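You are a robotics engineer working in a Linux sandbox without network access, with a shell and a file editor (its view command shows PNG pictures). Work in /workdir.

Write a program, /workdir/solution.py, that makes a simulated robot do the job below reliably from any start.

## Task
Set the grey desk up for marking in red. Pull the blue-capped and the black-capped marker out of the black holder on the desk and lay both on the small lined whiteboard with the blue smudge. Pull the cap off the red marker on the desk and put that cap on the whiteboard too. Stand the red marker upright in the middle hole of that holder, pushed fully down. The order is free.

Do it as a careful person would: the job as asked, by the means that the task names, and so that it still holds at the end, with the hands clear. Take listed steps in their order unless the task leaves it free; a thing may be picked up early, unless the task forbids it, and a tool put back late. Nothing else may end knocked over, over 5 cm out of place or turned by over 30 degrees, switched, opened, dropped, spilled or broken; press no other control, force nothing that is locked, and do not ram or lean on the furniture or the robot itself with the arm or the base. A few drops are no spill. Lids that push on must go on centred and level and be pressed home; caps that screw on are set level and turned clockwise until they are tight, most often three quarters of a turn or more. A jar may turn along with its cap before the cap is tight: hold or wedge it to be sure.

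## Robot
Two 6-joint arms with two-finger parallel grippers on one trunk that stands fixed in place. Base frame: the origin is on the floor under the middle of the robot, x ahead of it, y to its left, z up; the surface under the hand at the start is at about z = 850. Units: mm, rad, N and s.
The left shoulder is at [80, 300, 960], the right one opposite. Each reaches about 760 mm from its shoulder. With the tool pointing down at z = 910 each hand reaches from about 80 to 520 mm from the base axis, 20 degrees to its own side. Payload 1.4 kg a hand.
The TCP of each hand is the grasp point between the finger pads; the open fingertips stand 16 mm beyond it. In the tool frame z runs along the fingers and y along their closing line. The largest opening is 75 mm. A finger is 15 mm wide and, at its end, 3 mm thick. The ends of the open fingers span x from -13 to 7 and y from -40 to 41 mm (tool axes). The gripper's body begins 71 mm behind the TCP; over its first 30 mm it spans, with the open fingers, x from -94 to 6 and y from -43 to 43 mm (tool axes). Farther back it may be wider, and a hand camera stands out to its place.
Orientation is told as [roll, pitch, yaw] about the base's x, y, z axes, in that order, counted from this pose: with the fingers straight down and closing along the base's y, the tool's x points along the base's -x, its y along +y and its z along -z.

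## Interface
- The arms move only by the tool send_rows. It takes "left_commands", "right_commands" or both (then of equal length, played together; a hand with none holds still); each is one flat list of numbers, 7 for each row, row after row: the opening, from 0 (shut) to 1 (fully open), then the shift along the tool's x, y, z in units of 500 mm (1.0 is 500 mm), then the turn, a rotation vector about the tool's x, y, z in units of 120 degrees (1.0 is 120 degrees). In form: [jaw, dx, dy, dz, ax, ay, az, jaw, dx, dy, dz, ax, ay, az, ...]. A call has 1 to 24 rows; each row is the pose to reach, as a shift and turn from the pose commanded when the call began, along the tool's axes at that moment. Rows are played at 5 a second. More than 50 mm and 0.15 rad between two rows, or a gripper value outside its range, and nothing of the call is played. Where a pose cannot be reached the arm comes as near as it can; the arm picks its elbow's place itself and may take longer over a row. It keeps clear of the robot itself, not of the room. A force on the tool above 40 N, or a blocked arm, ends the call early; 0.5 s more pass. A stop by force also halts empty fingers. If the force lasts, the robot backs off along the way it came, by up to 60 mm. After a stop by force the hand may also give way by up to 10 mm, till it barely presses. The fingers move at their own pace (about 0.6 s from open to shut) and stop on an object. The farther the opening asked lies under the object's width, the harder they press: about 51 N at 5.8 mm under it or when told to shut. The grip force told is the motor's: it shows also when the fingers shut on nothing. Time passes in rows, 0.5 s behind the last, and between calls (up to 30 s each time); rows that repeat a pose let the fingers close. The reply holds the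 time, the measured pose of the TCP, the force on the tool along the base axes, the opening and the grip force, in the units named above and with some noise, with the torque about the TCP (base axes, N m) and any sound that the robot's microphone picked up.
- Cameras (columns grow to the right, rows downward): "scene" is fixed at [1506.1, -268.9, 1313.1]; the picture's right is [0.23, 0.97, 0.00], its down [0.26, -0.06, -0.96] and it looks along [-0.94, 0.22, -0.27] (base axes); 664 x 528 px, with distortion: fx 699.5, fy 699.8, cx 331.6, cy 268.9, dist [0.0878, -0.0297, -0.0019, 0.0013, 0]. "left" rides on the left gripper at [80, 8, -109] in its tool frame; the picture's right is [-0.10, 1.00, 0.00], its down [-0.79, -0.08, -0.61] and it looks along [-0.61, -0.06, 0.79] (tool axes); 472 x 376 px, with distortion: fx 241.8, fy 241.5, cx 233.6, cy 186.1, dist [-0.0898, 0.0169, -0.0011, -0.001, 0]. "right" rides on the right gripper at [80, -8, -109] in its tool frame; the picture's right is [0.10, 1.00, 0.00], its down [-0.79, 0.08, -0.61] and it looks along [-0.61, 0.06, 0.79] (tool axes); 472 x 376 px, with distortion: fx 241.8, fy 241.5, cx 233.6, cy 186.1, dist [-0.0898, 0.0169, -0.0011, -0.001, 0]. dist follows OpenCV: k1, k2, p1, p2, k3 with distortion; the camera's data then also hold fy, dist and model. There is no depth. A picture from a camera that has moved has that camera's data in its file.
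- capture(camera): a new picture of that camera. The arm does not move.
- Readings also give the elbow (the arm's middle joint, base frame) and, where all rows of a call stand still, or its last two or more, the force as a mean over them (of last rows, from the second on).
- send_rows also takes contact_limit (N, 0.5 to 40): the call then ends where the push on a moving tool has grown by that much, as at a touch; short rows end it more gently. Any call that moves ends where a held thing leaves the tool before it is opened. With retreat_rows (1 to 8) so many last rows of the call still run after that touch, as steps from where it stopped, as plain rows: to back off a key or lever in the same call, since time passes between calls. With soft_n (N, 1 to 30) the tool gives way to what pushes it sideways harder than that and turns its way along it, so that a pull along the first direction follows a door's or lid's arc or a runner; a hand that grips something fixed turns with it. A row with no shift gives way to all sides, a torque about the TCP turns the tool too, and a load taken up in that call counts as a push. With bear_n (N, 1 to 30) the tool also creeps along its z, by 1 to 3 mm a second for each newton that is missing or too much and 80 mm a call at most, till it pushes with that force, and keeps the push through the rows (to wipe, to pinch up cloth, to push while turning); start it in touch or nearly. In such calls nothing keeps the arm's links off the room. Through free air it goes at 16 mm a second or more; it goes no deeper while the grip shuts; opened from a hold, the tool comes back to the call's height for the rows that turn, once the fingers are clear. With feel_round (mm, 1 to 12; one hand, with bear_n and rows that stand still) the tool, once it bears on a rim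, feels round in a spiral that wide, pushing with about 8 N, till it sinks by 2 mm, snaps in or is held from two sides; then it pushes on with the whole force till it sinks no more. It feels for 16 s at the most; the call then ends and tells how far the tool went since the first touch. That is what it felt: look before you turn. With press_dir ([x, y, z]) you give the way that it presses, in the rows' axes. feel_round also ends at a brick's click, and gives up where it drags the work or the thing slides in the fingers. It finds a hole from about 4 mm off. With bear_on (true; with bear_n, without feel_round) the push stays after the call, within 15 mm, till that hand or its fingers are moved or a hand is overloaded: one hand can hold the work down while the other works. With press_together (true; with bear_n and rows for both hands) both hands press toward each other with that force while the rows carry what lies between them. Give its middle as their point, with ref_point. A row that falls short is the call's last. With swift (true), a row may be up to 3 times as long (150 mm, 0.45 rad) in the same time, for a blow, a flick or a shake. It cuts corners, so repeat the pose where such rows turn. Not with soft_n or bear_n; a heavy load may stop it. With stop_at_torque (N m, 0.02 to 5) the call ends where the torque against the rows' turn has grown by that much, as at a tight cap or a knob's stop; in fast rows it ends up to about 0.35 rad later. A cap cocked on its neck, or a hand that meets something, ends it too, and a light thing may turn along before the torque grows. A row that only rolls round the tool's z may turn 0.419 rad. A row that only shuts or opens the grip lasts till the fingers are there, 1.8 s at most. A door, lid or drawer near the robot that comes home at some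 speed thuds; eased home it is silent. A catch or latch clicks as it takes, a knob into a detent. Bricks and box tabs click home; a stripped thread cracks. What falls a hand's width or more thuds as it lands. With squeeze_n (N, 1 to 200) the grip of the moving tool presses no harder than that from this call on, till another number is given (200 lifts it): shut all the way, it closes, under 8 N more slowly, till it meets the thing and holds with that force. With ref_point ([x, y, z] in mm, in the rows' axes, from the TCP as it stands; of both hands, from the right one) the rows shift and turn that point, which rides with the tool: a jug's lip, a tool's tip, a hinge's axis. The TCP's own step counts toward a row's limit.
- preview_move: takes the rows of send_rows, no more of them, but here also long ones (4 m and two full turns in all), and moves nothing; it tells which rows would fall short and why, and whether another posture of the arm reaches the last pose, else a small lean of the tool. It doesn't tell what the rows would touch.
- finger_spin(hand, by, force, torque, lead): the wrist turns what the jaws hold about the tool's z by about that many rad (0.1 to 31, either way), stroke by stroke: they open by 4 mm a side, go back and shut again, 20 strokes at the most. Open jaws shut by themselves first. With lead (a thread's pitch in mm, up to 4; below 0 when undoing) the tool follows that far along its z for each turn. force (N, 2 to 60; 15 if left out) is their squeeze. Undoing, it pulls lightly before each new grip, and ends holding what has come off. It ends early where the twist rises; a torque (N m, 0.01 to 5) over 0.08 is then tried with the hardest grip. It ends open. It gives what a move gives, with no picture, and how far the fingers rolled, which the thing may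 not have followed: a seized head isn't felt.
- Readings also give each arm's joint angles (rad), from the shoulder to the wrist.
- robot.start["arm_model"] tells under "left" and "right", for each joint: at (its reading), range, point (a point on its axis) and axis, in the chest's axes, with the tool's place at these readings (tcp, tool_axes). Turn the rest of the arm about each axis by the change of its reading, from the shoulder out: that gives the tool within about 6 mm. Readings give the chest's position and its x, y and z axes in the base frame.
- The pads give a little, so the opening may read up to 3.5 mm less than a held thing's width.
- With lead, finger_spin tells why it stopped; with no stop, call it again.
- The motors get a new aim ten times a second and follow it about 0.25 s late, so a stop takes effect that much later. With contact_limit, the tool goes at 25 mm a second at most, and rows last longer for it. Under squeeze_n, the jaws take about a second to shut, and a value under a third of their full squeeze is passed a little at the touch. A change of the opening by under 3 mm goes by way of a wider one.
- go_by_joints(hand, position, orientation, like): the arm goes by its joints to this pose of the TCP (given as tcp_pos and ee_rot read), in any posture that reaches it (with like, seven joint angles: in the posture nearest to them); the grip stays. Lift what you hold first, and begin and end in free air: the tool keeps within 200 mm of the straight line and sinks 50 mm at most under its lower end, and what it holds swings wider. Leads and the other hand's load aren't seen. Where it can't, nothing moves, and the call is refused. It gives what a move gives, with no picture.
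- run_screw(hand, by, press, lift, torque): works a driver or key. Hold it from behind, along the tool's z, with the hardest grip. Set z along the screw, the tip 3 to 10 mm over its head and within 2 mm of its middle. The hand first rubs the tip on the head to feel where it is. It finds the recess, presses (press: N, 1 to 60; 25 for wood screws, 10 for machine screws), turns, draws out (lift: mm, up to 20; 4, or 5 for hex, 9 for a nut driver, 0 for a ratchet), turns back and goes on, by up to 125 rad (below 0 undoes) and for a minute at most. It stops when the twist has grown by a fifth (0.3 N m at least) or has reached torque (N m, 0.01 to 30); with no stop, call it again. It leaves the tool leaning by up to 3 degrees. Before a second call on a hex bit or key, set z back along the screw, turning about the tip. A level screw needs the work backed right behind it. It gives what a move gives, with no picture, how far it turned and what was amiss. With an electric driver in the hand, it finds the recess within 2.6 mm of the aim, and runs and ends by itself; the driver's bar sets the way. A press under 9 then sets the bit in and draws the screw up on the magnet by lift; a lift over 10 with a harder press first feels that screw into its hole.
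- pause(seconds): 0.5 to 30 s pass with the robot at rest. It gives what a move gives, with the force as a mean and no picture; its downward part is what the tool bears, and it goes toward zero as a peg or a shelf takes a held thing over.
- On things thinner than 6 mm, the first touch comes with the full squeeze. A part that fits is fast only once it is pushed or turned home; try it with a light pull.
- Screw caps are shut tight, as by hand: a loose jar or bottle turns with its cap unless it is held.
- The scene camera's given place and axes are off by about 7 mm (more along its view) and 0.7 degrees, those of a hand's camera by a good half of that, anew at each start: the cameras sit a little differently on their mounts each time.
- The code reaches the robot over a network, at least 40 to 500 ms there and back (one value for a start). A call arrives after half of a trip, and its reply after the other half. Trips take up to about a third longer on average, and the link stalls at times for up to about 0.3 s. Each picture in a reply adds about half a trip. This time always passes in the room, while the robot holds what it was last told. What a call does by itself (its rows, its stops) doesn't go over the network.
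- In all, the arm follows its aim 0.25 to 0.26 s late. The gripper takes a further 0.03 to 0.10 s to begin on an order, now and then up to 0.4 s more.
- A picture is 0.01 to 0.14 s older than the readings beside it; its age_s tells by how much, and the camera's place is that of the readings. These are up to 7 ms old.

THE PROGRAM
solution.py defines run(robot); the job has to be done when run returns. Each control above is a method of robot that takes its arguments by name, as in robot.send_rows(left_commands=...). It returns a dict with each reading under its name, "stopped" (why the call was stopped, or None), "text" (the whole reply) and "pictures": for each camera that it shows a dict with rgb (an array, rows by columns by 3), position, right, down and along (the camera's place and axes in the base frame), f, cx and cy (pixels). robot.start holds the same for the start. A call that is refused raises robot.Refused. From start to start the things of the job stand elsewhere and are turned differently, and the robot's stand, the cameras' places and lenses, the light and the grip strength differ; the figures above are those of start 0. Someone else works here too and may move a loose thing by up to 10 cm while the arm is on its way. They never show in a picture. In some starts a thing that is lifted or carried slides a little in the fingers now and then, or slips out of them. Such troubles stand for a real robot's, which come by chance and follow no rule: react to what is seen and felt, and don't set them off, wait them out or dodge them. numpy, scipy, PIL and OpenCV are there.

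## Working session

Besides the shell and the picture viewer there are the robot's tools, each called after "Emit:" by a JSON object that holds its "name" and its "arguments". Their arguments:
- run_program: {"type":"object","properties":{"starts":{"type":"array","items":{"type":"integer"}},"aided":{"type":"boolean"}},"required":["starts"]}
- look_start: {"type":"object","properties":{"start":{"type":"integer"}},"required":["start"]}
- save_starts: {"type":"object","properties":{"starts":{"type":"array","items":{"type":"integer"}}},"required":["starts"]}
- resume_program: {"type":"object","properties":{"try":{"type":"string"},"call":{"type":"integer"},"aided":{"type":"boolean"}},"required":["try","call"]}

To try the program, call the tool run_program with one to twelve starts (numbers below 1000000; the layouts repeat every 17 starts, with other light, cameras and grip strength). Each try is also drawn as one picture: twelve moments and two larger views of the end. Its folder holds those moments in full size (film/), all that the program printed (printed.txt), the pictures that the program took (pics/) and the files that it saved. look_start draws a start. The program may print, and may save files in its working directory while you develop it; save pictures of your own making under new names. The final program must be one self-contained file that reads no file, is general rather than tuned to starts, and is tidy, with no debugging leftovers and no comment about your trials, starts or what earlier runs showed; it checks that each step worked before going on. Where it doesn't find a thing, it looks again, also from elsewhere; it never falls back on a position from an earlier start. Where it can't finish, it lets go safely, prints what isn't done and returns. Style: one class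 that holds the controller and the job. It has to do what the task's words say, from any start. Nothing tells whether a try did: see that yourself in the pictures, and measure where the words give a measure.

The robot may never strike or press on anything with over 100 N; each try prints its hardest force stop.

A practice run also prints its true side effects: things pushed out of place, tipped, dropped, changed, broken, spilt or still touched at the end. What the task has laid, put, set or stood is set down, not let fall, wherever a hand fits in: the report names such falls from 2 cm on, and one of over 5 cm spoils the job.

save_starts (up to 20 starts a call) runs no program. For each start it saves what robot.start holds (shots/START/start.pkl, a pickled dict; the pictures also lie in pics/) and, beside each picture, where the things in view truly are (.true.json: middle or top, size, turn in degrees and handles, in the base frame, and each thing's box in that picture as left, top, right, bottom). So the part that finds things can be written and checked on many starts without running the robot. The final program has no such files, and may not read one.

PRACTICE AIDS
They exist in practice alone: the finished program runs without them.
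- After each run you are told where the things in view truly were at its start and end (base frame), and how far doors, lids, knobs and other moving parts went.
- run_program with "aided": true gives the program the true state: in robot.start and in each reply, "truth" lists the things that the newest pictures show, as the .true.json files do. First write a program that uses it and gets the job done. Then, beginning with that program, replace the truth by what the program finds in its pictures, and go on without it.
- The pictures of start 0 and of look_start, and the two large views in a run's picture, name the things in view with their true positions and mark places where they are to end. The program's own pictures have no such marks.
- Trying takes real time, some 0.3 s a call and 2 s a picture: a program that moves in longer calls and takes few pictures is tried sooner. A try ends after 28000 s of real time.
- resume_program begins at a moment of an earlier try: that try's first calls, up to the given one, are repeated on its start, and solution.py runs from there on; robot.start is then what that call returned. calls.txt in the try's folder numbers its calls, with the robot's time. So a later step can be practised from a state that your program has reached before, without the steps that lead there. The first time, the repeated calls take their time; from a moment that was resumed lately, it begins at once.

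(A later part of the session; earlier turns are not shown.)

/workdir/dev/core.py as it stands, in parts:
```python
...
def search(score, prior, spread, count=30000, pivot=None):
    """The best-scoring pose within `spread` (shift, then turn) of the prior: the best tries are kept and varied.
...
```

Emit:
{"name": "run_program", "arguments": {"starts": [172,174,176,178,180,181,182,183,184,185,186,188]}}

```text
start 172: the program ran to its end; ended at 229 s after 156 calls; force stops 0; side effects: none; picture: runs/020_start172/film.png
truly, at the start (base frame, mm): blue marker middle [550.0, -43.0, 948.0], turned -90.0 degrees; lap whiteboard middle [442.0, 252.0, 852.0], turned 2.0 degrees; black marker middle [550.0, -120.0, 948.0], turned -50.0 degrees; red marker middle [469.0, -134.0, 856.0], turned 0.0 degrees; lap whiteboard top [442.0, 252.0, 855.0], turned 2.0 degrees; desk marker holder second hole top [550.0, -81.0, 882.0], turned -90.0 degrees; marker cap middle [469.0, -78.0, 857.0], turned 0.0 degrees; marker cap middle [550.0, -120.0, 1004.0], turned -50.0 degrees; desk marker holder middle [550.0, -70.0, 881.0], turned -90.0 degrees; marker cap middle [550.0, -43.0, 1004.0], turned -90.0 degrees; board eraser middle [660.0, 65.0, 865.0], turned -6.0 degrees; board cleaner spray middle [670.0, 505.0, 962.0], turned 60.0 degrees; pendant reset key middle [702.0, -534.0, 897.0], slid to -0.0 (shut 0.0, open 2.0); teach pendant middle [749.0, -513.0, 881.0], turned -89.0 degrees; used paper cup middle [775.0, 510.0, 906.0], turned -90.0 degrees
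truly, at the end (base frame, mm): blue marker middle [421.0, 249.0, 861.0], turned -39.0 degrees; lap whiteboard middle [442.0, 252.0, 852.0], turned 2.0 degrees; black marker middle [496.0, 252.0, 861.0], turned -27.0 degrees; red marker middle [553.0, -79.0, 948.0], turned -112.0 degrees; lap whiteboard top [442.0, 252.0, 855.0], turned 2.0 degrees; desk marker holder second hole top [551.0, -81.0, 882.0], turned -90.0 degrees; marker cap middle [457.0, 292.0, 862.0], turned -39.0 degrees; marker cap middle [389.0, 308.0, 862.0], turned 91.0 degrees; marker cap middle [523.0, 301.0, 862.0], turned -28.0 degrees; desk marker holder middle [551.0, -69.0, 881.0], turned -90.0 degrees; board cleaner spray trigger middle [655.0, 478.0, 1030.0], turned to -0.0 degrees (shut 0.0, open 20.0); board cleaner spray middle [670.0, 505.0, 962.0], turned 60.0 degrees; board eraser middle [660.0, 65.0, 865.0], turned -6.0 degrees; pendant reset key middle [702.0, -534.0, 897.0], slid to -0.0 (shut 0.0, open 2.0); teach pendant middle [749.0, -513.0, 881.0], turned -89.0 degrees; used paper cup middle [775.0, 510.0, 906.0], turned -90.0 degrees
truly, parts that move: pendant reset key slides from 0 (shut) to 2 (open) mm: -0 at the start, -0 to -0 on the way, -0 at the end; board cleaner spray trigger turns from 0 (shut) to 20 (open) degrees: -0 at the start, -0 to -0 on the way, -0 at the end; laptop space bar slides from 0 (shut) to 2 (open) mm: -0 at the start, -0 to -0 on the way, -0 at the end
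   !! [107] heard: pop
The desk is set up.
calls 157 pictures 61 real s 710 cpu 31

start 174: the program ran to its end; ended at 272 s after 154 calls; force stops 0; side effects: none; picture: runs/020_start174/film.png
truly, at the start (base frame, mm): blue marker middle [600.0, -43.0, 948.0], turned -90.0 degrees; lap whiteboard middle [466.0, 182.0, 852.0], turned 0.0 degrees; black marker middle [600.0, -120.0, 948.0], turned -50.0 degrees; red marker middle [519.0, -134.0, 856.0], turned 0.0 degrees; lap whiteboard top [466.0, 182.0, 855.0], turned 0.0 degrees; desk marker holder second hole top [600.0, -81.0, 882.0], turned -90.0 degrees; marker cap middle [519.0, -78.0, 857.0], turned 0.0 degrees; marker cap middle [600.0, -120.0, 1004.0], turned -50.0 degrees; desk marker holder middle [600.0, -70.0, 881.0], turned -90.0 degrees; marker cap middle [600.0, -43.0, 1004.0], turned -90.0 degrees; board eraser middle [710.0, 65.0, 865.0], turned -6.0 degrees; board cleaner spray middle [720.0, 505.0, 962.0], turned 60.0 degrees; pendant reset key middle [752.0, -534.0, 897.0], slid to -0.0 (shut 0.0, open 2.0)
truly, at the end (base frame, mm): blue marker middle [447.0, 177.0, 861.0], turned -39.0 degrees; lap whiteboard middle [463.0, 184.0, 852.0], turned 0.0 degrees; black marker middle [528.0, 190.0, 861.0], turned 153.0 degrees; red marker middle [601.0, -81.0, 948.0], turned -99.0 degrees; lap whiteboard top [463.0, 184.0, 855.0], turned 0.0 degrees; desk marker holder second hole top [599.0, -81.0, 882.0], turned -90.0 degrees; marker cap middle [402.0, 226.0, 862.0], turned 91.0 degrees; marker cap middle [483.0, 220.0, 862.0], turned -40.0 degrees; marker cap middle [500.0, 141.0, 862.0], turned 153.0 degrees; desk marker holder middle [599.0, -70.0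, 881.0], turned -90.0 degrees; board cleaner spray middle [720.0, 505.0, 962.0], turned 60.0 degrees; board eraser middle [710.0, 65.0, 865.0], turned -6.0 degrees; pendant reset key middle [752.0, -534.0, 897.0], slid to -0.0 (shut 0.0, open 2.0); teach pendant middle [799.0, -513.0, 881.0], turned -89.0 degrees; used paper cup middle [825.0, 510.0, 906.0], turned -90.0 degrees
truly, parts that move: pendant reset key slides from 0 (shut) to 2 (open) mm: -0 at the start, -0 to -0 on the way, -0 at the end; board cleaner spray trigger turns from 0 (shut) to 20 (open) degrees: -0 at the start, -0 to -0 on the way, -0 at the end; laptop space bar slides from 0 (shut) to 2 (open) mm: -0 at the start, -0 to -0 on the way, -0 at the end
   !! [105] heard: pop
The desk is set up.
calls 155 pictures 61 real s 782 cpu 31

start 176: the program ran to its end; ended at 222 s after 155 calls; force stops 0; side effects: none; picture: runs/020_start176/film.png
truly, at the start (base frame, mm): blue marker middle [550.0, -43.0, 948.0], turned -90.0 degrees; lap whiteboard middle [465.0, 188.0, 852.0], turned -93.0 degrees; black marker middle [550.0, -120.0, 948.0], turned -50.0 degrees; red marker middle [469.0, -134.0, 856.0], turned 0.0 degrees; lap whiteboard top [465.0, 188.0, 855.0], turned -93.0 degrees; desk marker holder second hole top [550.0, -81.0, 882.0], turned -90.0 degrees; marker cap middle [469.0, -78.0, 857.0], turned 0.0 degrees; marker cap middle [550.0, -120.0, 1004.0], turned -50.0 degrees; desk marker holder middle [550.0, -70.0, 881.0], turned -90.0 degrees; marker cap middle [550.0, -43.0, 1004.0], turned -90.0 degrees; board cleaner spray middle [670.0, 505.0, 962.0], turned 60.0 degrees; board eraser middle [660.0, 65.0, 865.0], turned -6.0 degrees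; pendant reset key middle [702.0, -534.0, 897.0], slid to -0.0 (shut 0.0, open 2.0); teach pendant middle [749.0, -513.0, 881.0], turned -89.0 degrees; used paper cup middle [775.0, 510.0, 906.0], turned -90.0 degrees
truly, at the end (base frame, mm): blue marker middle [457.0, 193.0, 861.0], turned 162.0 degrees; lap whiteboard middle [465.0, 188.0, 852.0], turned -93.0 degrees; black marker middle [506.0, 177.0, 861.0], turned 164.0 degrees; red marker middle [553.0, -79.0, 948.0], turned -105.0 degrees; lap whiteboard top [465.0, 188.0, 855.0], turned -93.0 degrees; desk marker holder second hole top [551.0, -81.0, 882.0], turned -90.0 degrees; marker cap middle [430.0, 262.0, 862.0], turned 152.0 degrees; marker cap middle [440.0, 140.0, 862.0], turned 162.0 degrees; marker cap middle [488.0, 123.0, 862.0], turned 164.0 degrees; desk marker holder middle [551.0, -70.0, 881.0], turned -90.0 degrees; board cleaner spray middle [670.0, 505.0, 962.0], turned 60.0 degrees; board eraser middle [660.0, 65.0, 865.0], turned -6.0 degrees; pendant reset key middle [702.0, -534.0, 897.0], slid to -0.0 (shut 0.0, open 2.0); teach pendant middle [749.0, -513.0, 881.0], turned -89.0 degrees; used paper cup middle [775.0, 510.0, 906.0], turned -90.0 degrees
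truly, parts that move: pendant reset key slides from 0 (shut) to 2 (open) mm: -0 at the start, -0 to -0 on the way, -0 at the end; board cleaner spray trigger turns from 0 (shut) to 20 (open) degrees: -0 at the start, -0 to -0 on the way, -0 at the end; laptop space bar slides from 0 (shut) to 2 (open) mm: -0 at the start, -0 to -0 on the way, -0 at the end
   !! [104] heard: pop
The desk is set up.
calls 156 pictures 61 real s 745 cpu 32

start 178: the program ran to its end; ended at 206 s after 152 calls; force stops 0; side effects: none; picture: runs/020_start178/film.png
truly, at the start (base frame, mm): blue marker middle [600.0, -93.0, 948.0], turned -90.0 degrees; lap whiteboard middle [471.0, 176.0, 852.0], turned 104.0 degrees; black marker middle [600.0, -170.0, 948.0], turned -50.0 degrees; red marker middle [519.0, -184.0, 856.0], turned 0.0 degrees; lap whiteboard top [471.0, 176.0, 855.0], turned 104.0 degrees; desk marker holder second hole top [600.0, -131.0, 882.0], turned -90.0 degrees; marker cap middle [519.0, -128.0, 857.0], turned 0.0 degrees; marker cap middle [600.0, -170.0, 1004.0], turned -50.0 degrees; desk marker holder middle [600.0, -120.0, 881.0], turned -90.0 degrees; marker cap middle [600.0, -93.0, 1004.0], turned -90.0 degrees; board cleaner spray middle [720.0, 455.0, 962.0], turned 60.0 degrees; board eraser middle [710.0, 15.0, 865.0], turned -6.0 degrees
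truly, at the end (base frame, mm): blue marker middle [454.0, 181.0, 861.0], turned 161.0 degrees; lap whiteboard middle [471.0, 176.0, 852.0], turned 104.0 degrees; black marker middle [497.0, 157.0, 861.0], turned 163.0 degrees; red marker middle [602.0, -130.0, 948.0], turned -106.0 degrees; lap whiteboard top [471.0, 176.0, 855.0], turned 104.0 degrees; desk marker holder second hole top [600.0, -131.0, 882.0], turned -90.0 degrees; marker cap middle [407.0, 237.0, 862.0], turned 50.0 degrees; marker cap middle [436.0, 128.0, 862.0], turned 161.0 degrees; marker cap middle [478.0, 104.0, 862.0], turned 163.0 degrees; desk marker holder middle [600.0, -120.0, 881.0], turned -90.0 degrees; board cleaner spray trigger middle [705.0, 428.0, 1030.0], turned to -0.0 degrees (shut 0.0, open 20.0); board cleaner spray middle [720.0, 455.0, 962.0], turned 60.0 degrees; board eraser middle [710.0, 15.0, 865.0], turned -6.0 degrees; used paper cup middle [825.0, 460.0, 906.0], turned -90.0 degrees; pendant reset key middle [752.0, -584.0, 897.0], slid to -0.0 (shut 0.0, open 2.0)
truly, parts that move: board cleaner spray trigger turns from 0 (shut) to 20 (open) degrees: -0 at the start, -0 to -0 on the way, -0 at the end; pendant reset key slides from 0 (shut) to 2 (open) mm: -0 at the start, -0 to -0 on the way, -0 at the end; laptop space bar slides from 0 (shut) to 2 (open) mm: -0 at the start, -0 to -0 on the way, -0 at the end
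   !! [104] heard: pop
The desk is set up.
calls 153 pictures 61 real s 692 cpu 31

start 180: the program ran to its end; ended at 277 s after 160 calls; force stops 0; side effects: none; picture: runs/020_start180/film.png
truly, at the start (base frame, mm): blue marker middle [600.0, -93.0, 948.0], turned -90.0 degrees; lap whiteboard middle [472.0, 159.0, 852.0], turned 108.0 degrees; black marker middle [600.0, -170.0, 948.0], turned -50.0 degrees; red marker middle [519.0, -184.0, 856.0], turned 0.0 degrees; lap whiteboard top [472.0, 159.0, 855.0], turned 108.0 degrees; desk marker holder second hole top [600.0, -131.0, 882.0], turned -90.0 degrees; marker cap middle [519.0, -128.0, 857.0], turned 0.0 degrees; marker cap middle [600.0, -170.0, 1004.0], turned -50.0 degrees; desk marker holder middle [600.0, -120.0, 881.0], turned -90.0 degrees; marker cap middle [600.0, -93.0, 1004.0], turned -90.0 degrees; board cleaner spray middle [720.0, 455.0, 962.0], turned 60.0 degrees; board eraser middle [710.0, 15.0, 865.0], turned -6.0 degrees
truly, at the end (base frame, mm): blue marker middle [463.0, 175.0, 861.0], turned 160.0 degrees; lap whiteboard middle [472.0, 159.0, 852.0], turned 108.0 degrees; black marker middle [489.0, 112.0, 861.0], turned -18.0 degrees; red marker middle [602.0, -131.0, 948.0], turned -138.0 degrees; lap whiteboard top [472.0, 159.0, 855.0], turned 108.0 degrees; desk marker holder second hole top [600.0, -131.0, 882.0], turned -90.0 degrees; marker cap middle [422.0, 235.0, 862.0], turned -50.0 degrees; marker cap middle [508.0, 164.0, 862.0], turned -18.0 degrees; marker cap middle [444.0, 122.0, 862.0], turned 160.0 degrees; desk marker holder middle [600.0, -120.0, 881.0], turned -90.0 degrees; board cleaner spray middle [720.0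, 455.0, 962.0], turned 60.0 degrees; board eraser middle [710.0, 15.0, 865.0], turned -6.0 degrees; used paper cup middle [825.0, 460.0, 906.0], turned -90.0 degrees; pendant reset key middle [752.0, -584.0, 897.0], slid to -0.0 (shut 0.0, open 2.0)
truly, parts that move: board cleaner spray trigger turns from 0 (shut) to 20 (open) degrees: -0 at the start, -0 to -0 on the way, -0 at the end; pendant reset key slides from 0 (shut) to 2 (open) mm: -0 at the start, -0 to -0 on the way, -0 at the end; laptop space bar slides from 0 (shut) to 2 (open) mm: -0 at the start, -0 to -0 on the way, -0 at the end
   !! [107] heard: pop
The desk is set up.
calls 161 pictures 61 real s 836 cpu 32

start 181: the program ran to its end; ended at 214 s after 155 calls; force stops 0; side effects: none; picture: runs/020_start181/film.png
truly, at the start (base frame, mm): blue marker middle [600.0, -43.0, 948.0], turned -90.0 degrees; lap whiteboard middle [470.0, 229.0, 852.0], turned 94.0 degrees; black marker middle [600.0, -120.0, 948.0], turned -50.0 degrees; red marker middle [519.0, -134.0, 856.0], turned 0.0 degrees; lap whiteboard top [470.0, 229.0, 855.0], turned 94.0 degrees; desk marker holder second hole top [600.0, -81.0, 882.0], turned -90.0 degrees; marker cap middle [519.0, -78.0, 857.0], turned 0.0 degrees; marker cap middle [600.0, -120.0, 1004.0], turned -50.0 degrees; desk marker holder middle [600.0, -70.0, 881.0], turned -90.0 degrees; marker cap middle [600.0, -43.0, 1004.0], turned -90.0 degrees; board cleaner spray middle [720.0, 505.0, 962.0], turned 60.0 degrees; board eraser middle [710.0, 65.0, 865.0], turned -6.0 degrees; pendant reset key middle [752.0, -534.0, 897.0], slid to -0.0 (shut 0.0, open 2.0)
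truly, at the end (base frame, mm): blue marker middle [434.0, 233.0, 861.0], turned -169.0 degrees; lap whiteboard middle [470.0, 229.0, 852.0], turned 94.0 degrees; black marker middle [491.0, 240.0, 861.0], turned 3.0 degrees; red marker middle [602.0, -80.0, 948.0], turned -94.0 degrees; lap whiteboard top [470.0, 229.0, 855.0], turned 94.0 degrees; desk marker holder second hole top [600.0, -81.0, 882.0], turned -90.0 degrees; marker cap middle [491.0, 296.0, 862.0], turned 3.0 degrees; marker cap middle [444.0, 178.0, 862.0], turned -169.0 degrees; marker cap middle [413.0, 150.0, 862.0], turned 10.0 degrees; desk marker holder middle [600.0, -70.0, 881.0], turned -90.0 degrees; board cleaner spray trigger middle [705.0, 478.0, 1030.0], turned to -0.0 degrees (shut 0.0, open 20.0); board cleaner spray middle [720.0, 505.0, 962.0], turned 60.0 degrees; board eraser middle [710.0, 65.0, 865.0], turned -6.0 degrees; pendant reset key middle [752.0, -534.0, 897.0], slid to -0.0 (shut 0.0, open 2.0); teach pendant middle [799.0, -513.0, 881.0], turned -89.0 degrees; used paper cup middle [825.0, 510.0, 906.0], turned -90.0 degrees
truly, parts that move: pendant reset key slides from 0 (shut) to 2 (open) mm: -0 at the start, -0 to -0 on the way, -0 at the end; board cleaner spray trigger turns from 0 (shut) to 20 (open) degrees: -0 at the start, -0 to -0 on the way, -0 at the end; laptop space bar slides from 0 (shut) to 2 (open) mm: -0 at the start, -0 to -0 on the way, -0 at the end
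   !! [106] heard: pop
The desk is set up.
calls 156 pictures 61 real s 696 cpu 31

start 182: the program ran to its end; ended at 208 s after 158 calls; force stops 0; side effects: none; picture: runs/020_start182/film.png
truly, at the start (base frame, mm): blue marker middle [600.0, -43.0, 948.0], turned -90.0 degrees; lap whiteboard middle [467.0, 208.0, 852.0], turned -71.0 degrees; black marker middle [600.0, -120.0, 948.0], turned -50.0 degrees; red marker middle [519.0, -134.0, 856.0], turned 0.0 degrees; lap whiteboard top [467.0, 208.0, 855.0], turned -71.0 degrees; desk marker holder second hole top [600.0, -81.0, 882.0], turned -90.0 degrees; marker cap middle [519.0, -78.0, 857.0], turned 0.0 degrees; marker cap middle [600.0, -120.0, 1004.0], turned -50.0 degrees; desk marker holder middle [600.0, -70.0, 881.0], turned -90.0 degrees; marker cap middle [600.0, -43.0, 1004.0], turned -90.0 degrees; board eraser middle [710.0, 65.0, 865.0], turned -6.0 degrees; board cleaner spray middle [720.0, 505.0, 962.0], turned 60.0 degrees; pendant reset key middle [752.0, -534.0, 897.0], slid to -0.0 (shut 0.0, open 2.0)
truly, at the end (base frame, mm): blue marker middle [473.0, 216.0, 861.0], turned 161.0 degrees; lap whiteboard middle [467.0, 208.0, 852.0], turned -71.0 degrees; black marker middle [445.0, 241.0, 861.0], turned -17.0 degrees; red marker middle [601.0, -81.0, 948.0], turned -107.0 degrees; lap whiteboard top [467.0, 208.0, 855.0], turned -71.0 degrees; desk marker holder second hole top [600.0, -81.0, 882.0], turned -90.0 degrees; marker cap middle [463.0, 294.0, 862.0], turned -17.0 degrees; marker cap middle [399.0, 278.0, 862.0], turned 151.0 degrees; marker cap middle [454.0, 163.0, 862.0], turned 161.0 degrees; desk marker holder middle [600.0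, -70.0, 881.0], turned -90.0 degrees; board cleaner spray trigger middle [705.0, 478.0, 1030.0], turned to -0.0 degrees (shut 0.0, open 20.0); board cleaner spray middle [720.0, 505.0, 962.0], turned 60.0 degrees; board eraser middle [710.0, 65.0, 865.0], turned -6.0 degrees; pendant reset key middle [752.0, -534.0, 897.0], slid to -0.0 (shut 0.0, open 2.0); teach pendant middle [799.0, -513.0, 881.0], turned -89.0 degrees; used paper cup middle [825.0, 510.0, 906.0], turned -90.0 degrees
truly, parts that move: pendant reset key slides from 0 (shut) to 2 (open) mm: -0 at the start, -0 to -0 on the way, -0 at the end; board cleaner spray trigger turns from 0 (shut) to 20 (open) degrees: -0 at the start, -0 to -0 on the way, -0 at the end; laptop space bar slides from 0 (shut) to 2 (open) mm: -0 at the start, -0 to -0 on the way, -0 at the end
   !! [108] heard: pop
The desk is set up.
calls 159 pictures 63 real s 688 cpu 32

start 183: the program ran to its end; ended at 276 s after 152 calls; force stops 0; side effects: none; picture: runs/020_start183/film.png
truly, at the start (base frame, mm): blue marker middle [550.0, 7.0, 948.0], turned -90.0 degrees; lap whiteboard middle [456.0, 301.0, 852.0], turned -172.0 degrees; black marker middle [550.0, -70.0, 948.0], turned -50.0 degrees; red marker middle [469.0, -84.0, 856.0], turned 0.0 degrees; lap whiteboard top [456.0, 301.0, 855.0], turned -172.0 degrees; desk marker holder second hole top [550.0, -31.0, 882.0], turned -90.0 degrees; marker cap middle [550.0, -70.0, 1004.0], turned -50.0 degrees; desk marker holder middle [550.0, -20.0, 881.0], turned -90.0 degrees; board eraser middle [660.0, 115.0, 865.0], turned -6.0 degrees; marker cap middle [550.0, 7.0, 1004.0], turned -90.0 degrees; pendant reset key middle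 [702.0, -484.0, 897.0], slid to -0.0 (shut 0.0, open 2.0); board cleaner spray trigger middle [655.0, 528.0, 1030.0], turned to -0.0 degrees (shut 0.0, open 20.0); board cleaner spray middle [670.0, 555.0, 962.0], turned 60.0 degrees; teach pendant middle [749.0, -463.0, 881.0], turned -89.0 degrees
truly, at the end (base frame, mm): blue marker middle [443.0, 291.0, 861.0], turned -29.0 degrees; lap whiteboard middle [453.0, 302.0, 852.0], turned -172.0 degrees; black marker middle [504.0, 297.0, 861.0], turned -27.0 degrees; red marker middle [551.0, -30.0, 948.0], turned -93.0 degrees; lap whiteboard top [453.0, 302.0, 855.0], turned -172.0 degrees; desk marker holder second hole top [550.0, -31.0, 882.0], turned -90.0 degrees; marker cap middle [470.0, 340.0, 862.0], turned -29.0 degrees; marker cap middle [391.0, 332.0, 862.0], turned 99.0 degrees; marker cap middle [531.0, 346.0, 862.0], turned -27.0 degrees; board eraser middle [660.0, 115.0, 865.0], turned -6.0 degrees; board cleaner spray trigger middle [655.0, 528.0, 1030.0], turned to -0.0 degrees (shut 0.0, open 20.0); desk marker holder middle [550.0, -20.0, 881.0], turned -90.0 degrees; pendant reset key middle [702.0, -484.0, 897.0], slid to -0.0 (shut 0.0, open 2.0); board cleaner spray middle [670.0, 555.0, 962.0], turned 60.0 degrees; teach pendant middle [749.0, -463.0, 881.0], turned -89.0 degrees; used paper cup middle [775.0, 560.0, 906.0], turned -90.0 degrees
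truly, parts that move: pendant reset key slides from 0 (shut) to 2 (open) mm: -0 at the start, -0 to -0 on the way, -0 at the end; board cleaner spray trigger turns from 0 (shut) to 20 (open) degrees: -0 at the start, -0 to -0 on the way, -0 at the end; laptop space bar slides from 0 (shut) to 2 (open) mm: -0 at the start, -0 to -0 on the way, -0 at the end
   !! [103] heard: pop
The desk is set up.
calls 153 pictures 60 real s 832 cpu 31

start 184: the program ran to its end; ended at 220 s after 164 calls; force stops 0; side effects: none; picture: runs/020_start184/film.png
truly, at the start (base frame, mm): blue marker middle [650.0, -43.0, 948.0], turned -90.0 degrees; lap whiteboard middle [543.0, 171.0, 852.0], turned -87.0 degrees; black marker middle [650.0, -120.0, 948.0], turned -50.0 degrees; red marker middle [569.0, -134.0, 856.0], turned 0.0 degrees; lap whiteboard top [543.0, 171.0, 855.0], turned -87.0 degrees; desk marker holder second hole top [650.0, -81.0, 882.0], turned -90.0 degrees; marker cap middle [569.0, -78.0, 857.0], turned 0.0 degrees; marker cap middle [650.0, -120.0, 1004.0], turned -50.0 degrees; desk marker holder middle [650.0, -70.0, 881.0], turned -90.0 degrees; marker cap middle [650.0, -43.0, 1004.0], turned -90.0 degrees; board cleaner spray middle [770.0, 505.0, 962.0], turned 60.0 degrees; board eraser middle [760.0, 65.0, 865.0], turned -6.0 degrees
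truly, at the end (base frame, mm): blue marker middle [522.0, 177.0, 861.0], turned -11.0 degrees; lap whiteboard middle [543.0, 171.0, 852.0], turned -87.0 degrees; black marker middle [585.0, 159.0, 861.0], turned 168.0 degrees; red marker middle [652.0, -80.0, 948.0], turned -89.0 degrees; lap whiteboard top [543.0, 171.0, 855.0], turned -87.0 degrees; desk marker holder second hole top [650.0, -81.0, 882.0], turned -90.0 degrees; marker cap middle [492.0, 241.0, 862.0], turned 180.0 degrees; marker cap middle [532.0, 232.0, 862.0], turned -11.0 degrees; marker cap middle [597.0, 213.0, 862.0], turned 168.0 degrees; desk marker holder middle [650.0, -70.0, 881.0], turned -90.0 degrees; board cleaner spray middle [770.0, 505.0, 962.0], turned 60.0 degrees; board eraser middle [760.0, 65.0, 865.0], turned -6.0 degrees; pendant reset key middle [802.0, -534.0, 897.0], slid to -0.0 (shut 0.0, open 2.0)
truly, parts that move: board cleaner spray trigger turns from 0 (shut) to 20 (open) degrees: -0 at the start, -0 to -0 on the way, -0 at the end; pendant reset key slides from 0 (shut) to 2 (open) mm: -0 at the start, -0 to -0 on the way, -0 at the end; laptop space bar slides from 0 (shut) to 2 (open) mm: -0 at the start, -0 to -0 on the way, -0 at the end
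   !! [113] heard: pop
The desk is set up.
calls 165 pictures 62 real s 690 cpu 31

start 185: the program ran to its end; ended at 274 s after 158 calls; force stops 0; side effects: none; picture: runs/020_start185/film.png
truly, at the start (base frame, mm): blue marker middle [550.0, -43.0, 948.0], turned -90.0 degrees; lap whiteboard middle [397.0, 108.0, 852.0], turned 90.0 degrees; black marker middle [550.0, -120.0, 948.0], turned -50.0 degrees; red marker middle [469.0, -134.0, 856.0], turned 0.0 degrees; lap whiteboard top [397.0, 108.0, 855.0], turned 90.0 degrees; desk marker holder second hole top [550.0, -81.0, 882.0], turned -90.0 degrees; marker cap middle [469.0, -78.0, 857.0], turned 0.0 degrees; marker cap middle [550.0, -120.0, 1004.0], turned -50.0 degrees; desk marker holder middle [550.0, -70.0, 881.0], turned -90.0 degrees; marker cap middle [550.0, -43.0, 1004.0], turned -90.0 degrees; board cleaner spray middle [670.0, 505.0, 962.0], turned 60.0 degrees; board eraser middle [660.0, 65.0, 865.0], turned -6.0 degrees; pendant reset key middle [702.0, -534.0, 897.0], slid to -0.0 (shut 0.0, open 2.0); teach pendant middle [749.0, -513.0, 881.0], turned -89.0 degrees; used paper cup middle [775.0, 510.0, 906.0], turned -90.0 degrees
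truly, at the end (base frame, mm): blue marker middle [401.0, 114.0, 861.0], turned 161.0 degrees; lap whiteboard middle [396.0, 108.0, 852.0], turned 90.0 degrees; black marker middle [440.0, 88.0, 861.0], turned -17.0 degrees; red marker middle [552.0, -80.0, 948.0], turned -104.0 degrees; lap whiteboard top [396.0, 108.0, 855.0], turned 90.0 degrees; desk marker holder second hole top [550.0, -81.0, 882.0], turned -90.0 degrees; marker cap middle [368.0, 196.0, 862.0], turned 120.0 degrees; marker cap middle [459.0, 141.0, 862.0], turned -17.0 degrees; marker cap middle [382.0, 61.0, 862.0], turned 161.0 degrees; desk marker holder middle [550.0, -70.0, 881.0], turned -90.0 degrees; board eraser middle [660.0, 65.0, 865.0], turned -6.0 degrees; pendant reset key middle [702.0, -534.0, 897.0], slid to -0.0 (shut 0.0, open 2.0); teach pendant middle [749.0, -513.0, 881.0], turned -89.0 degrees
truly, parts that move: pendant reset key slides from 0 (shut) to 2 (open) mm: -0 at the start, -0 to -0 on the way, -0 at the end; board cleaner spray trigger turns from 0 (shut) to 20 (open) degrees: -0 at the start, -0 to -0 on the way, -0 at the end; laptop space bar slides from 0 (shut) to 2 (open) mm: -0 at the start, -0 to -0 on the way, -0 at the end
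   !! [105] heard: pop
The desk is set up.
calls 159 pictures 60 real s 797 cpu 40

start 186: the program ran to its end; ended at 247 s after 170 calls; force stops 0; side effects: none; picture: runs/020_start186/film.png
truly, at the start (base frame, mm): blue marker middle [600.0, 7.0, 948.0], turned -90.0 degrees; lap whiteboard middle [478.0, 258.0, 852.0], turned -103.0 degrees; black marker middle [600.0, -70.0, 948.0], turned -50.0 degrees; red marker middle [519.0, -84.0, 856.0], turned 0.0 degrees; lap whiteboard top [478.0, 258.0, 855.0], turned -103.0 degrees; desk marker holder second hole top [600.0, -31.0, 882.0], turned -90.0 degrees; marker cap middle [519.0, -28.0, 857.0], turned 0.0 degrees; marker cap middle [600.0, -70.0, 1004.0], turned -50.0 degrees; desk marker holder middle [600.0, -20.0, 881.0], turned -90.0 degrees; board eraser middle [710.0, 115.0, 865.0], turned -6.0 degrees; marker cap middle [600.0, 7.0, 1004.0], turned -90.0 degrees; pendant reset key middle [752.0, -484.0, 897.0], slid to -0.0 (shut 0.0, open 2.0); board cleaner spray middle [720.0, 555.0, 962.0], turned 60.0 degrees; teach pendant middle [799.0, -463.0, 881.0], turned -89.0 degrees
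truly, at the end (base frame, mm): blue marker middle [467.0, 268.0, 861.0], turned 171.0 degrees; lap whiteboard middle [477.0, 258.0, 852.0], turned -103.0 degrees; black marker middle [515.0, 273.0, 861.0], turned 172.0 degrees; red marker middle [601.0, -30.0, 948.0], turned -93.0 degrees; lap whiteboard top [477.0, 258.0, 855.0], turned -103.0 degrees; desk marker holder second hole top [599.0, -31.0, 882.0], turned -90.0 degrees; marker cap middle [457.0, 213.0, 862.0], turned 171.0 degrees; marker cap middle [409.0, 215.0, 862.0], turned -9.0 degrees; marker cap middle [505.0, 217.0, 862.0], turned 172.0 degrees; desk marker holder middle [600.0, -20.0, 881.0], turned -90.0 degrees; board eraser middle [710.0, 115.0, 865.0], turned -6.0 degrees; board cleaner spray trigger middle [705.0, 528.0, 1030.0], turned to -0.0 degrees (shut 0.0, open 20.0); pendant reset key middle [752.0, -484.0, 897.0], slid to -0.0 (shut 0.0, open 2.0); board cleaner spray middle [720.0, 555.0, 962.0], turned 60.0 degrees; teach pendant middle [799.0, -463.0, 881.0], turned -89.0 degrees
truly, parts that move: pendant reset key slides from 0 (shut) to 2 (open) mm: -0 at the start, -0 to -0 on the way, -0 at the end; board cleaner spray trigger turns from 0 (shut) to 20 (open) degrees: -0 at the start, -0 to -0 on the way, -0 at the end; laptop space bar slides from 0 (shut) to 2 (open) mm: -0 at the start, -0 to -0 on the way, -0 at the end
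   !! [106] heard: pop
The desk is set up.
calls 171 pictures 65 real s 778 cpu 33

start 188: the program ran to its end; ended at 231 s after 157 calls; force stops 0; side effects: none; picture: runs/020_start188/film.png
truly, at the start (base frame, mm): blue marker middle [600.0, -93.0, 948.0], turned -90.0 degrees; lap whiteboard middle [468.0, 86.0, 852.0], turned 2.0 degrees; black marker middle [600.0, -170.0, 948.0], turned -50.0 degrees; red marker middle [519.0, -184.0, 856.0], turned 0.0 degrees; lap whiteboard top [468.0, 86.0, 855.0], turned 2.0 degrees; desk marker holder second hole top [600.0, -131.0, 882.0], turned -90.0 degrees; marker cap middle [519.0, -128.0, 857.0], turned 0.0 degrees; marker cap middle [600.0, -170.0, 1004.0], turned -50.0 degrees; desk marker holder middle [600.0, -120.0, 881.0], turned -90.0 degrees; marker cap middle [600.0, -93.0, 1004.0], turned -90.0 degrees; board cleaner spray middle [720.0, 455.0, 962.0], turned 60.0 degrees; board eraser middle [710.0, 15.0, 865.0], turned -6.0 degrees
truly, at the end (base frame, mm): blue marker middle [472.0, 92.0, 861.0], turned 141.0 degrees; lap whiteboard middle [468.0, 86.0, 852.0], turned 2.0 degrees; black marker middle [406.0, 95.0, 861.0], turned -37.0 degrees; red marker middle [602.0, -129.0, 948.0], turned -111.0 degrees; lap whiteboard top [468.0, 86.0, 855.0], turned 2.0 degrees; desk marker holder second hole top [600.0, -131.0, 882.0], turned -90.0 degrees; marker cap middle [442.0, 138.0, 862.0], turned -37.0 degrees; desk marker holder middle [600.0, -120.0, 881.0], turned -90.0 degrees; marker cap middle [436.0, 49.0, 862.0], turned 141.0 degrees; marker cap middle [505.0, 36.0, 862.0], turned 140.0 degrees; board eraser middle [710.0, 15.0, 865.0], turned -6.0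 degrees; pendant reset key middle [752.0, -584.0, 897.0], slid to -0.0 (shut 0.0, open 2.0)
truly, parts that move: board cleaner spray trigger turns from 0 (shut) to 20 (open) degrees: -0 at the start, -0 to -0 on the way, -0 at the end; pendant reset key slides from 0 (shut) to 2 (open) mm: -0 at the start, -0 to -0 on the way, -0 at the end; laptop space bar slides from 0 (shut) to 2 (open) mm: -0 at the start, -0 to -0 on the way, -0 at the end
   !! [105] heard: pop
The desk is set up.
calls 158 pictures 61 real s 693 cpu 31
```

View /workdir/runs/020_start172/film.png

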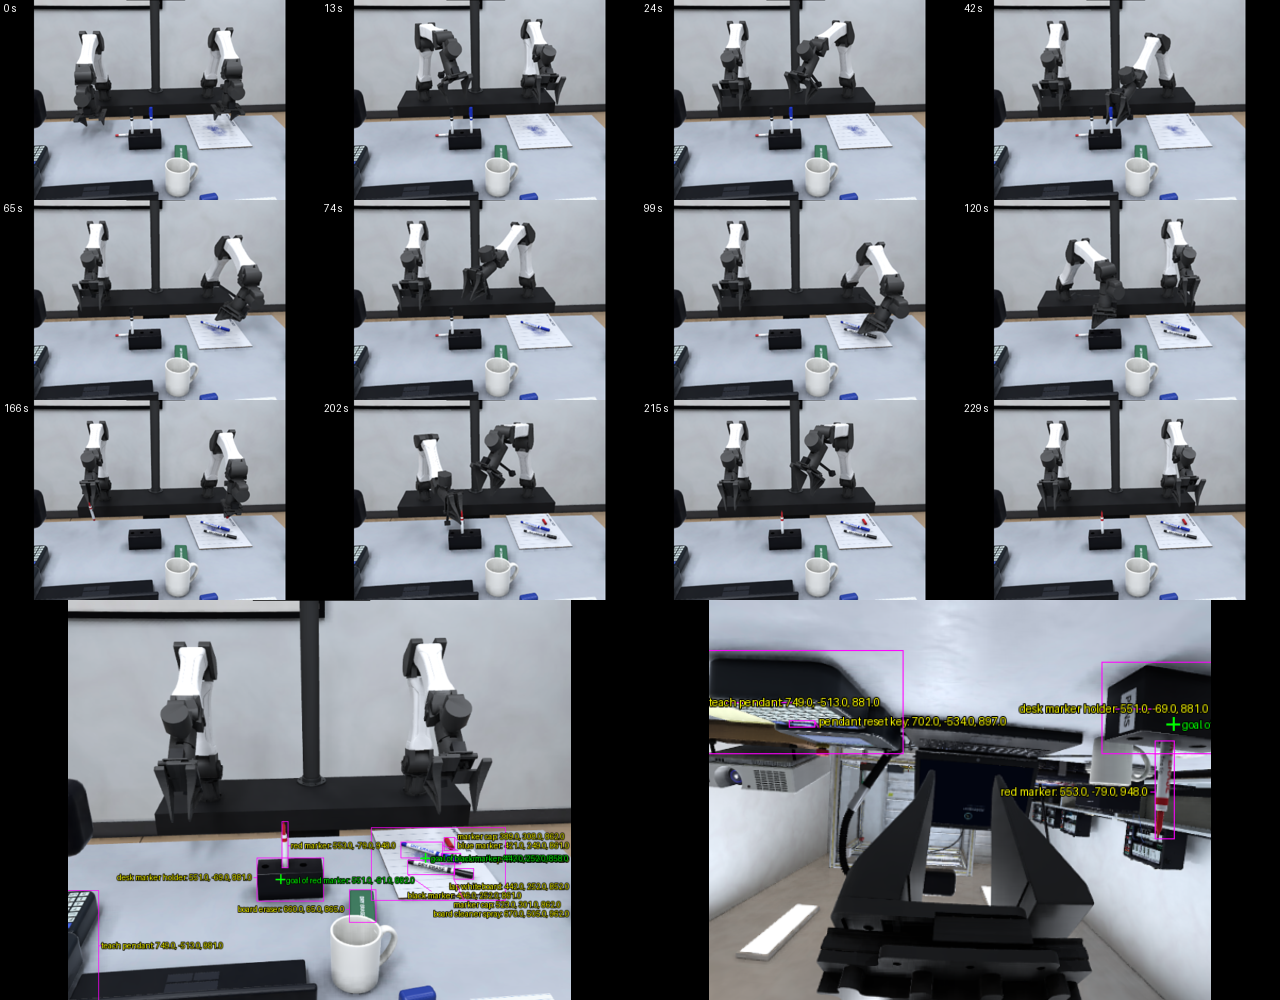

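```bash
cd /workdir; cat > dev/p29.py <<'EOF'
"""worst margins in the logs"""
import glob,re,sys,numpy as np
F=sorted(glob.glob('/workdir/runs/%s_*/debug.txt'%sys.argv[1])); R={}
def add(k,v,f,n): R.setdefault(k,[]).append((round(v,2),f.split('_start')[1].split('/')[0],n))
for f in F:
    prev=''
    for l in open(f):
        m=re.match(r'\[(\d+)\] (\w+) (.*)',l)
        if not m: continue
        n,k,r=m.groups(); x=[float(t) for t in re.findall(r'-?\d+\.?\d*(?:e-?\d+)?',r)]
        if k=='close_in': add('close first (.36)' if prev=='travel' else 'close later (.2)',x[0]*x[1],f,n)
        if k=='sight': add('sight mark (.6)',x[int(x[0]) if x[0]==2 else (2 if len(re.search(r'\[(.*?)\]',r)[1].split())==2 else 1)],f,n); add('sight match (.3)',float(re.search(r'\] (\S+) tail',r)[1]),f,n)
        if k=='entered': add('entered -z (3.5)',-x[2],f,n)
        if k=='pull' and x[1]>45: add('pull -force',-x[0],f,n)
        if k=='mount': add('mount (.55)',x[-1],f,n)
        if k=='grip': add('grip (.3)',max(x[1],x[2]),f,n)
        if k=='standing' and len(x)>3: add('standing (.78)',max(float(t) for t in re.findall(r'(\S+) \[',r) if re.match(r'-?\d\.\d\d$',t)) if re.search(r'\d\.\d\d \[',r) else 9,f,n)
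        if k=='travel': add('travel things',x[-1],f,n); add('travel desk',x[-2],f,n)
        prev=k
for k,v in R.items(): print(k,len(v),sorted(v)[:5])
EOF
python3 dev/p29.py 020; grep -h 'sight' runs/020_start172/debug.txt runs/020_start186/debug.txt | cut -c1-130
```

```text
mount (.55) 24 [(0.76, '184', '0'), (0.86, '172', '0'), (0.89, '178', '0'), (0.89, '184', '0'), (0.9, '172', '0')]
standing (.78) 48 [(0.87, '172', '4'), (0.87, '172', '50'), (0.87, '174', '4'), (0.87, '174', '49'), (0.87, '176', '4')]
travel things 290 [(32.3, '172', '82'), (33.42, '180', '126'), (33.76, '172', '125'), (33.89, '181', '124'), (34.13, '176', '124')]
travel desk 290 [(12.03, '188', '7'), (12.21, '182', '7'), (12.23, '178', '7'), (12.23, '181', '7'), (12.23, '183', '7')]
close first (.36) 48 [(0.63, '174', '52'), (0.65, '184', '29'), (0.67, '176', '82'), (0.67, '178', '54'), (0.67, '178', '97')]
close later (.2) 84 [(0.32, '174', '100'), (0.33, '174', '30'), (0.33, '176', '101'), (0.33, '181', '103'), (0.34, '172', '104')]
grip (.3) 108 [(0.22, '188', '109'), (0.26, '174', '109'), (0.28, '181', '110'), (0.3, '182', '112'), (0.3, '186', '110')]
pull -force 12 [(-14.0, '172', '107'), (-14.0, '174', '105'), (-14.0, '176', '104'), (-14.0, '178', '104'), (-14.0, '180', '107')]
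sight mark (.6) 49 [(0.98, '174', '127'), (0.99, '172', '129'), (0.99, '172', '132'), (0.99, '174', '130'), (0.99, '176', '128')]
sight match (.3) 49 [(0.41, '188', '146'), (0.43, '188', '127'), (0.45, '174', '130'), (0.46, '174', '143'), (0.46, '180', '149')]
entered -z (3.5) 13 [(0.3, '186', '139'), (5.02, '186', '149'), (5.21, '180', '140'), (5.82, '188', '137'), (6.26, '181', '135')]
[129] sight 2 [0.99 0.99] 0.66 tail [-0.07 -7.26 38.71] axis [0.01 0.02 1.  ] c66 [  0.72  -5.9  104.69]
[132] sight 2 [0.99 0.99] 0.65 tail [-1.04 -0.92 15.95] axis [0.01 0.   1.  ] c66 [-0.26 -0.78 81.94]
[145] sight 2 [0.95 1.  ] 0.62 tail [  0.23   1.68 -30.29] axis [ 0.01 -0.01  1.  ] c66 [ 0.59  1.28 35.7 ]
[152] sight 2 [0.96 1.  ] 0.72 tail [  1.29   1.43 -30.5 ] axis [0.01 0.   1.  ] c66 [ 2.02  1.69 35.5 ]
[129] sight 2 [1.   0.99] 0.60 tail [ 2.78 -6.85 33.63] axis [0.04 0.02 1.  ] c66 [ 5.42 -5.66 99.56]
[132] sight 2 [1.   0.99] 0.60 tail [-0.04 -0.2  16.36] axis [0.01 0.   1.  ] c66 [ 0.69 -0.08 82.36]
[142] sight 2 [1.   0.99] 0.58 tail [ 1.02  1.78 17.88] axis [0.01 0.01 1.  ] c66 [ 1.48  2.21 83.88]
[159] sight 2 [1.   0.99] 0.58 tail [  1.22   1.6  -30.16] axis [-0.01  0.    1.  ] c66 [ 0.72  1.63 35.83]
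[166] sight 2 [0.99 1.  ] 0.73 tail [ -0.77   3.57 -30.38] axis [ 0.02 -0.02  1.  ] c66 [ 0.75  2.39 35.59]
```

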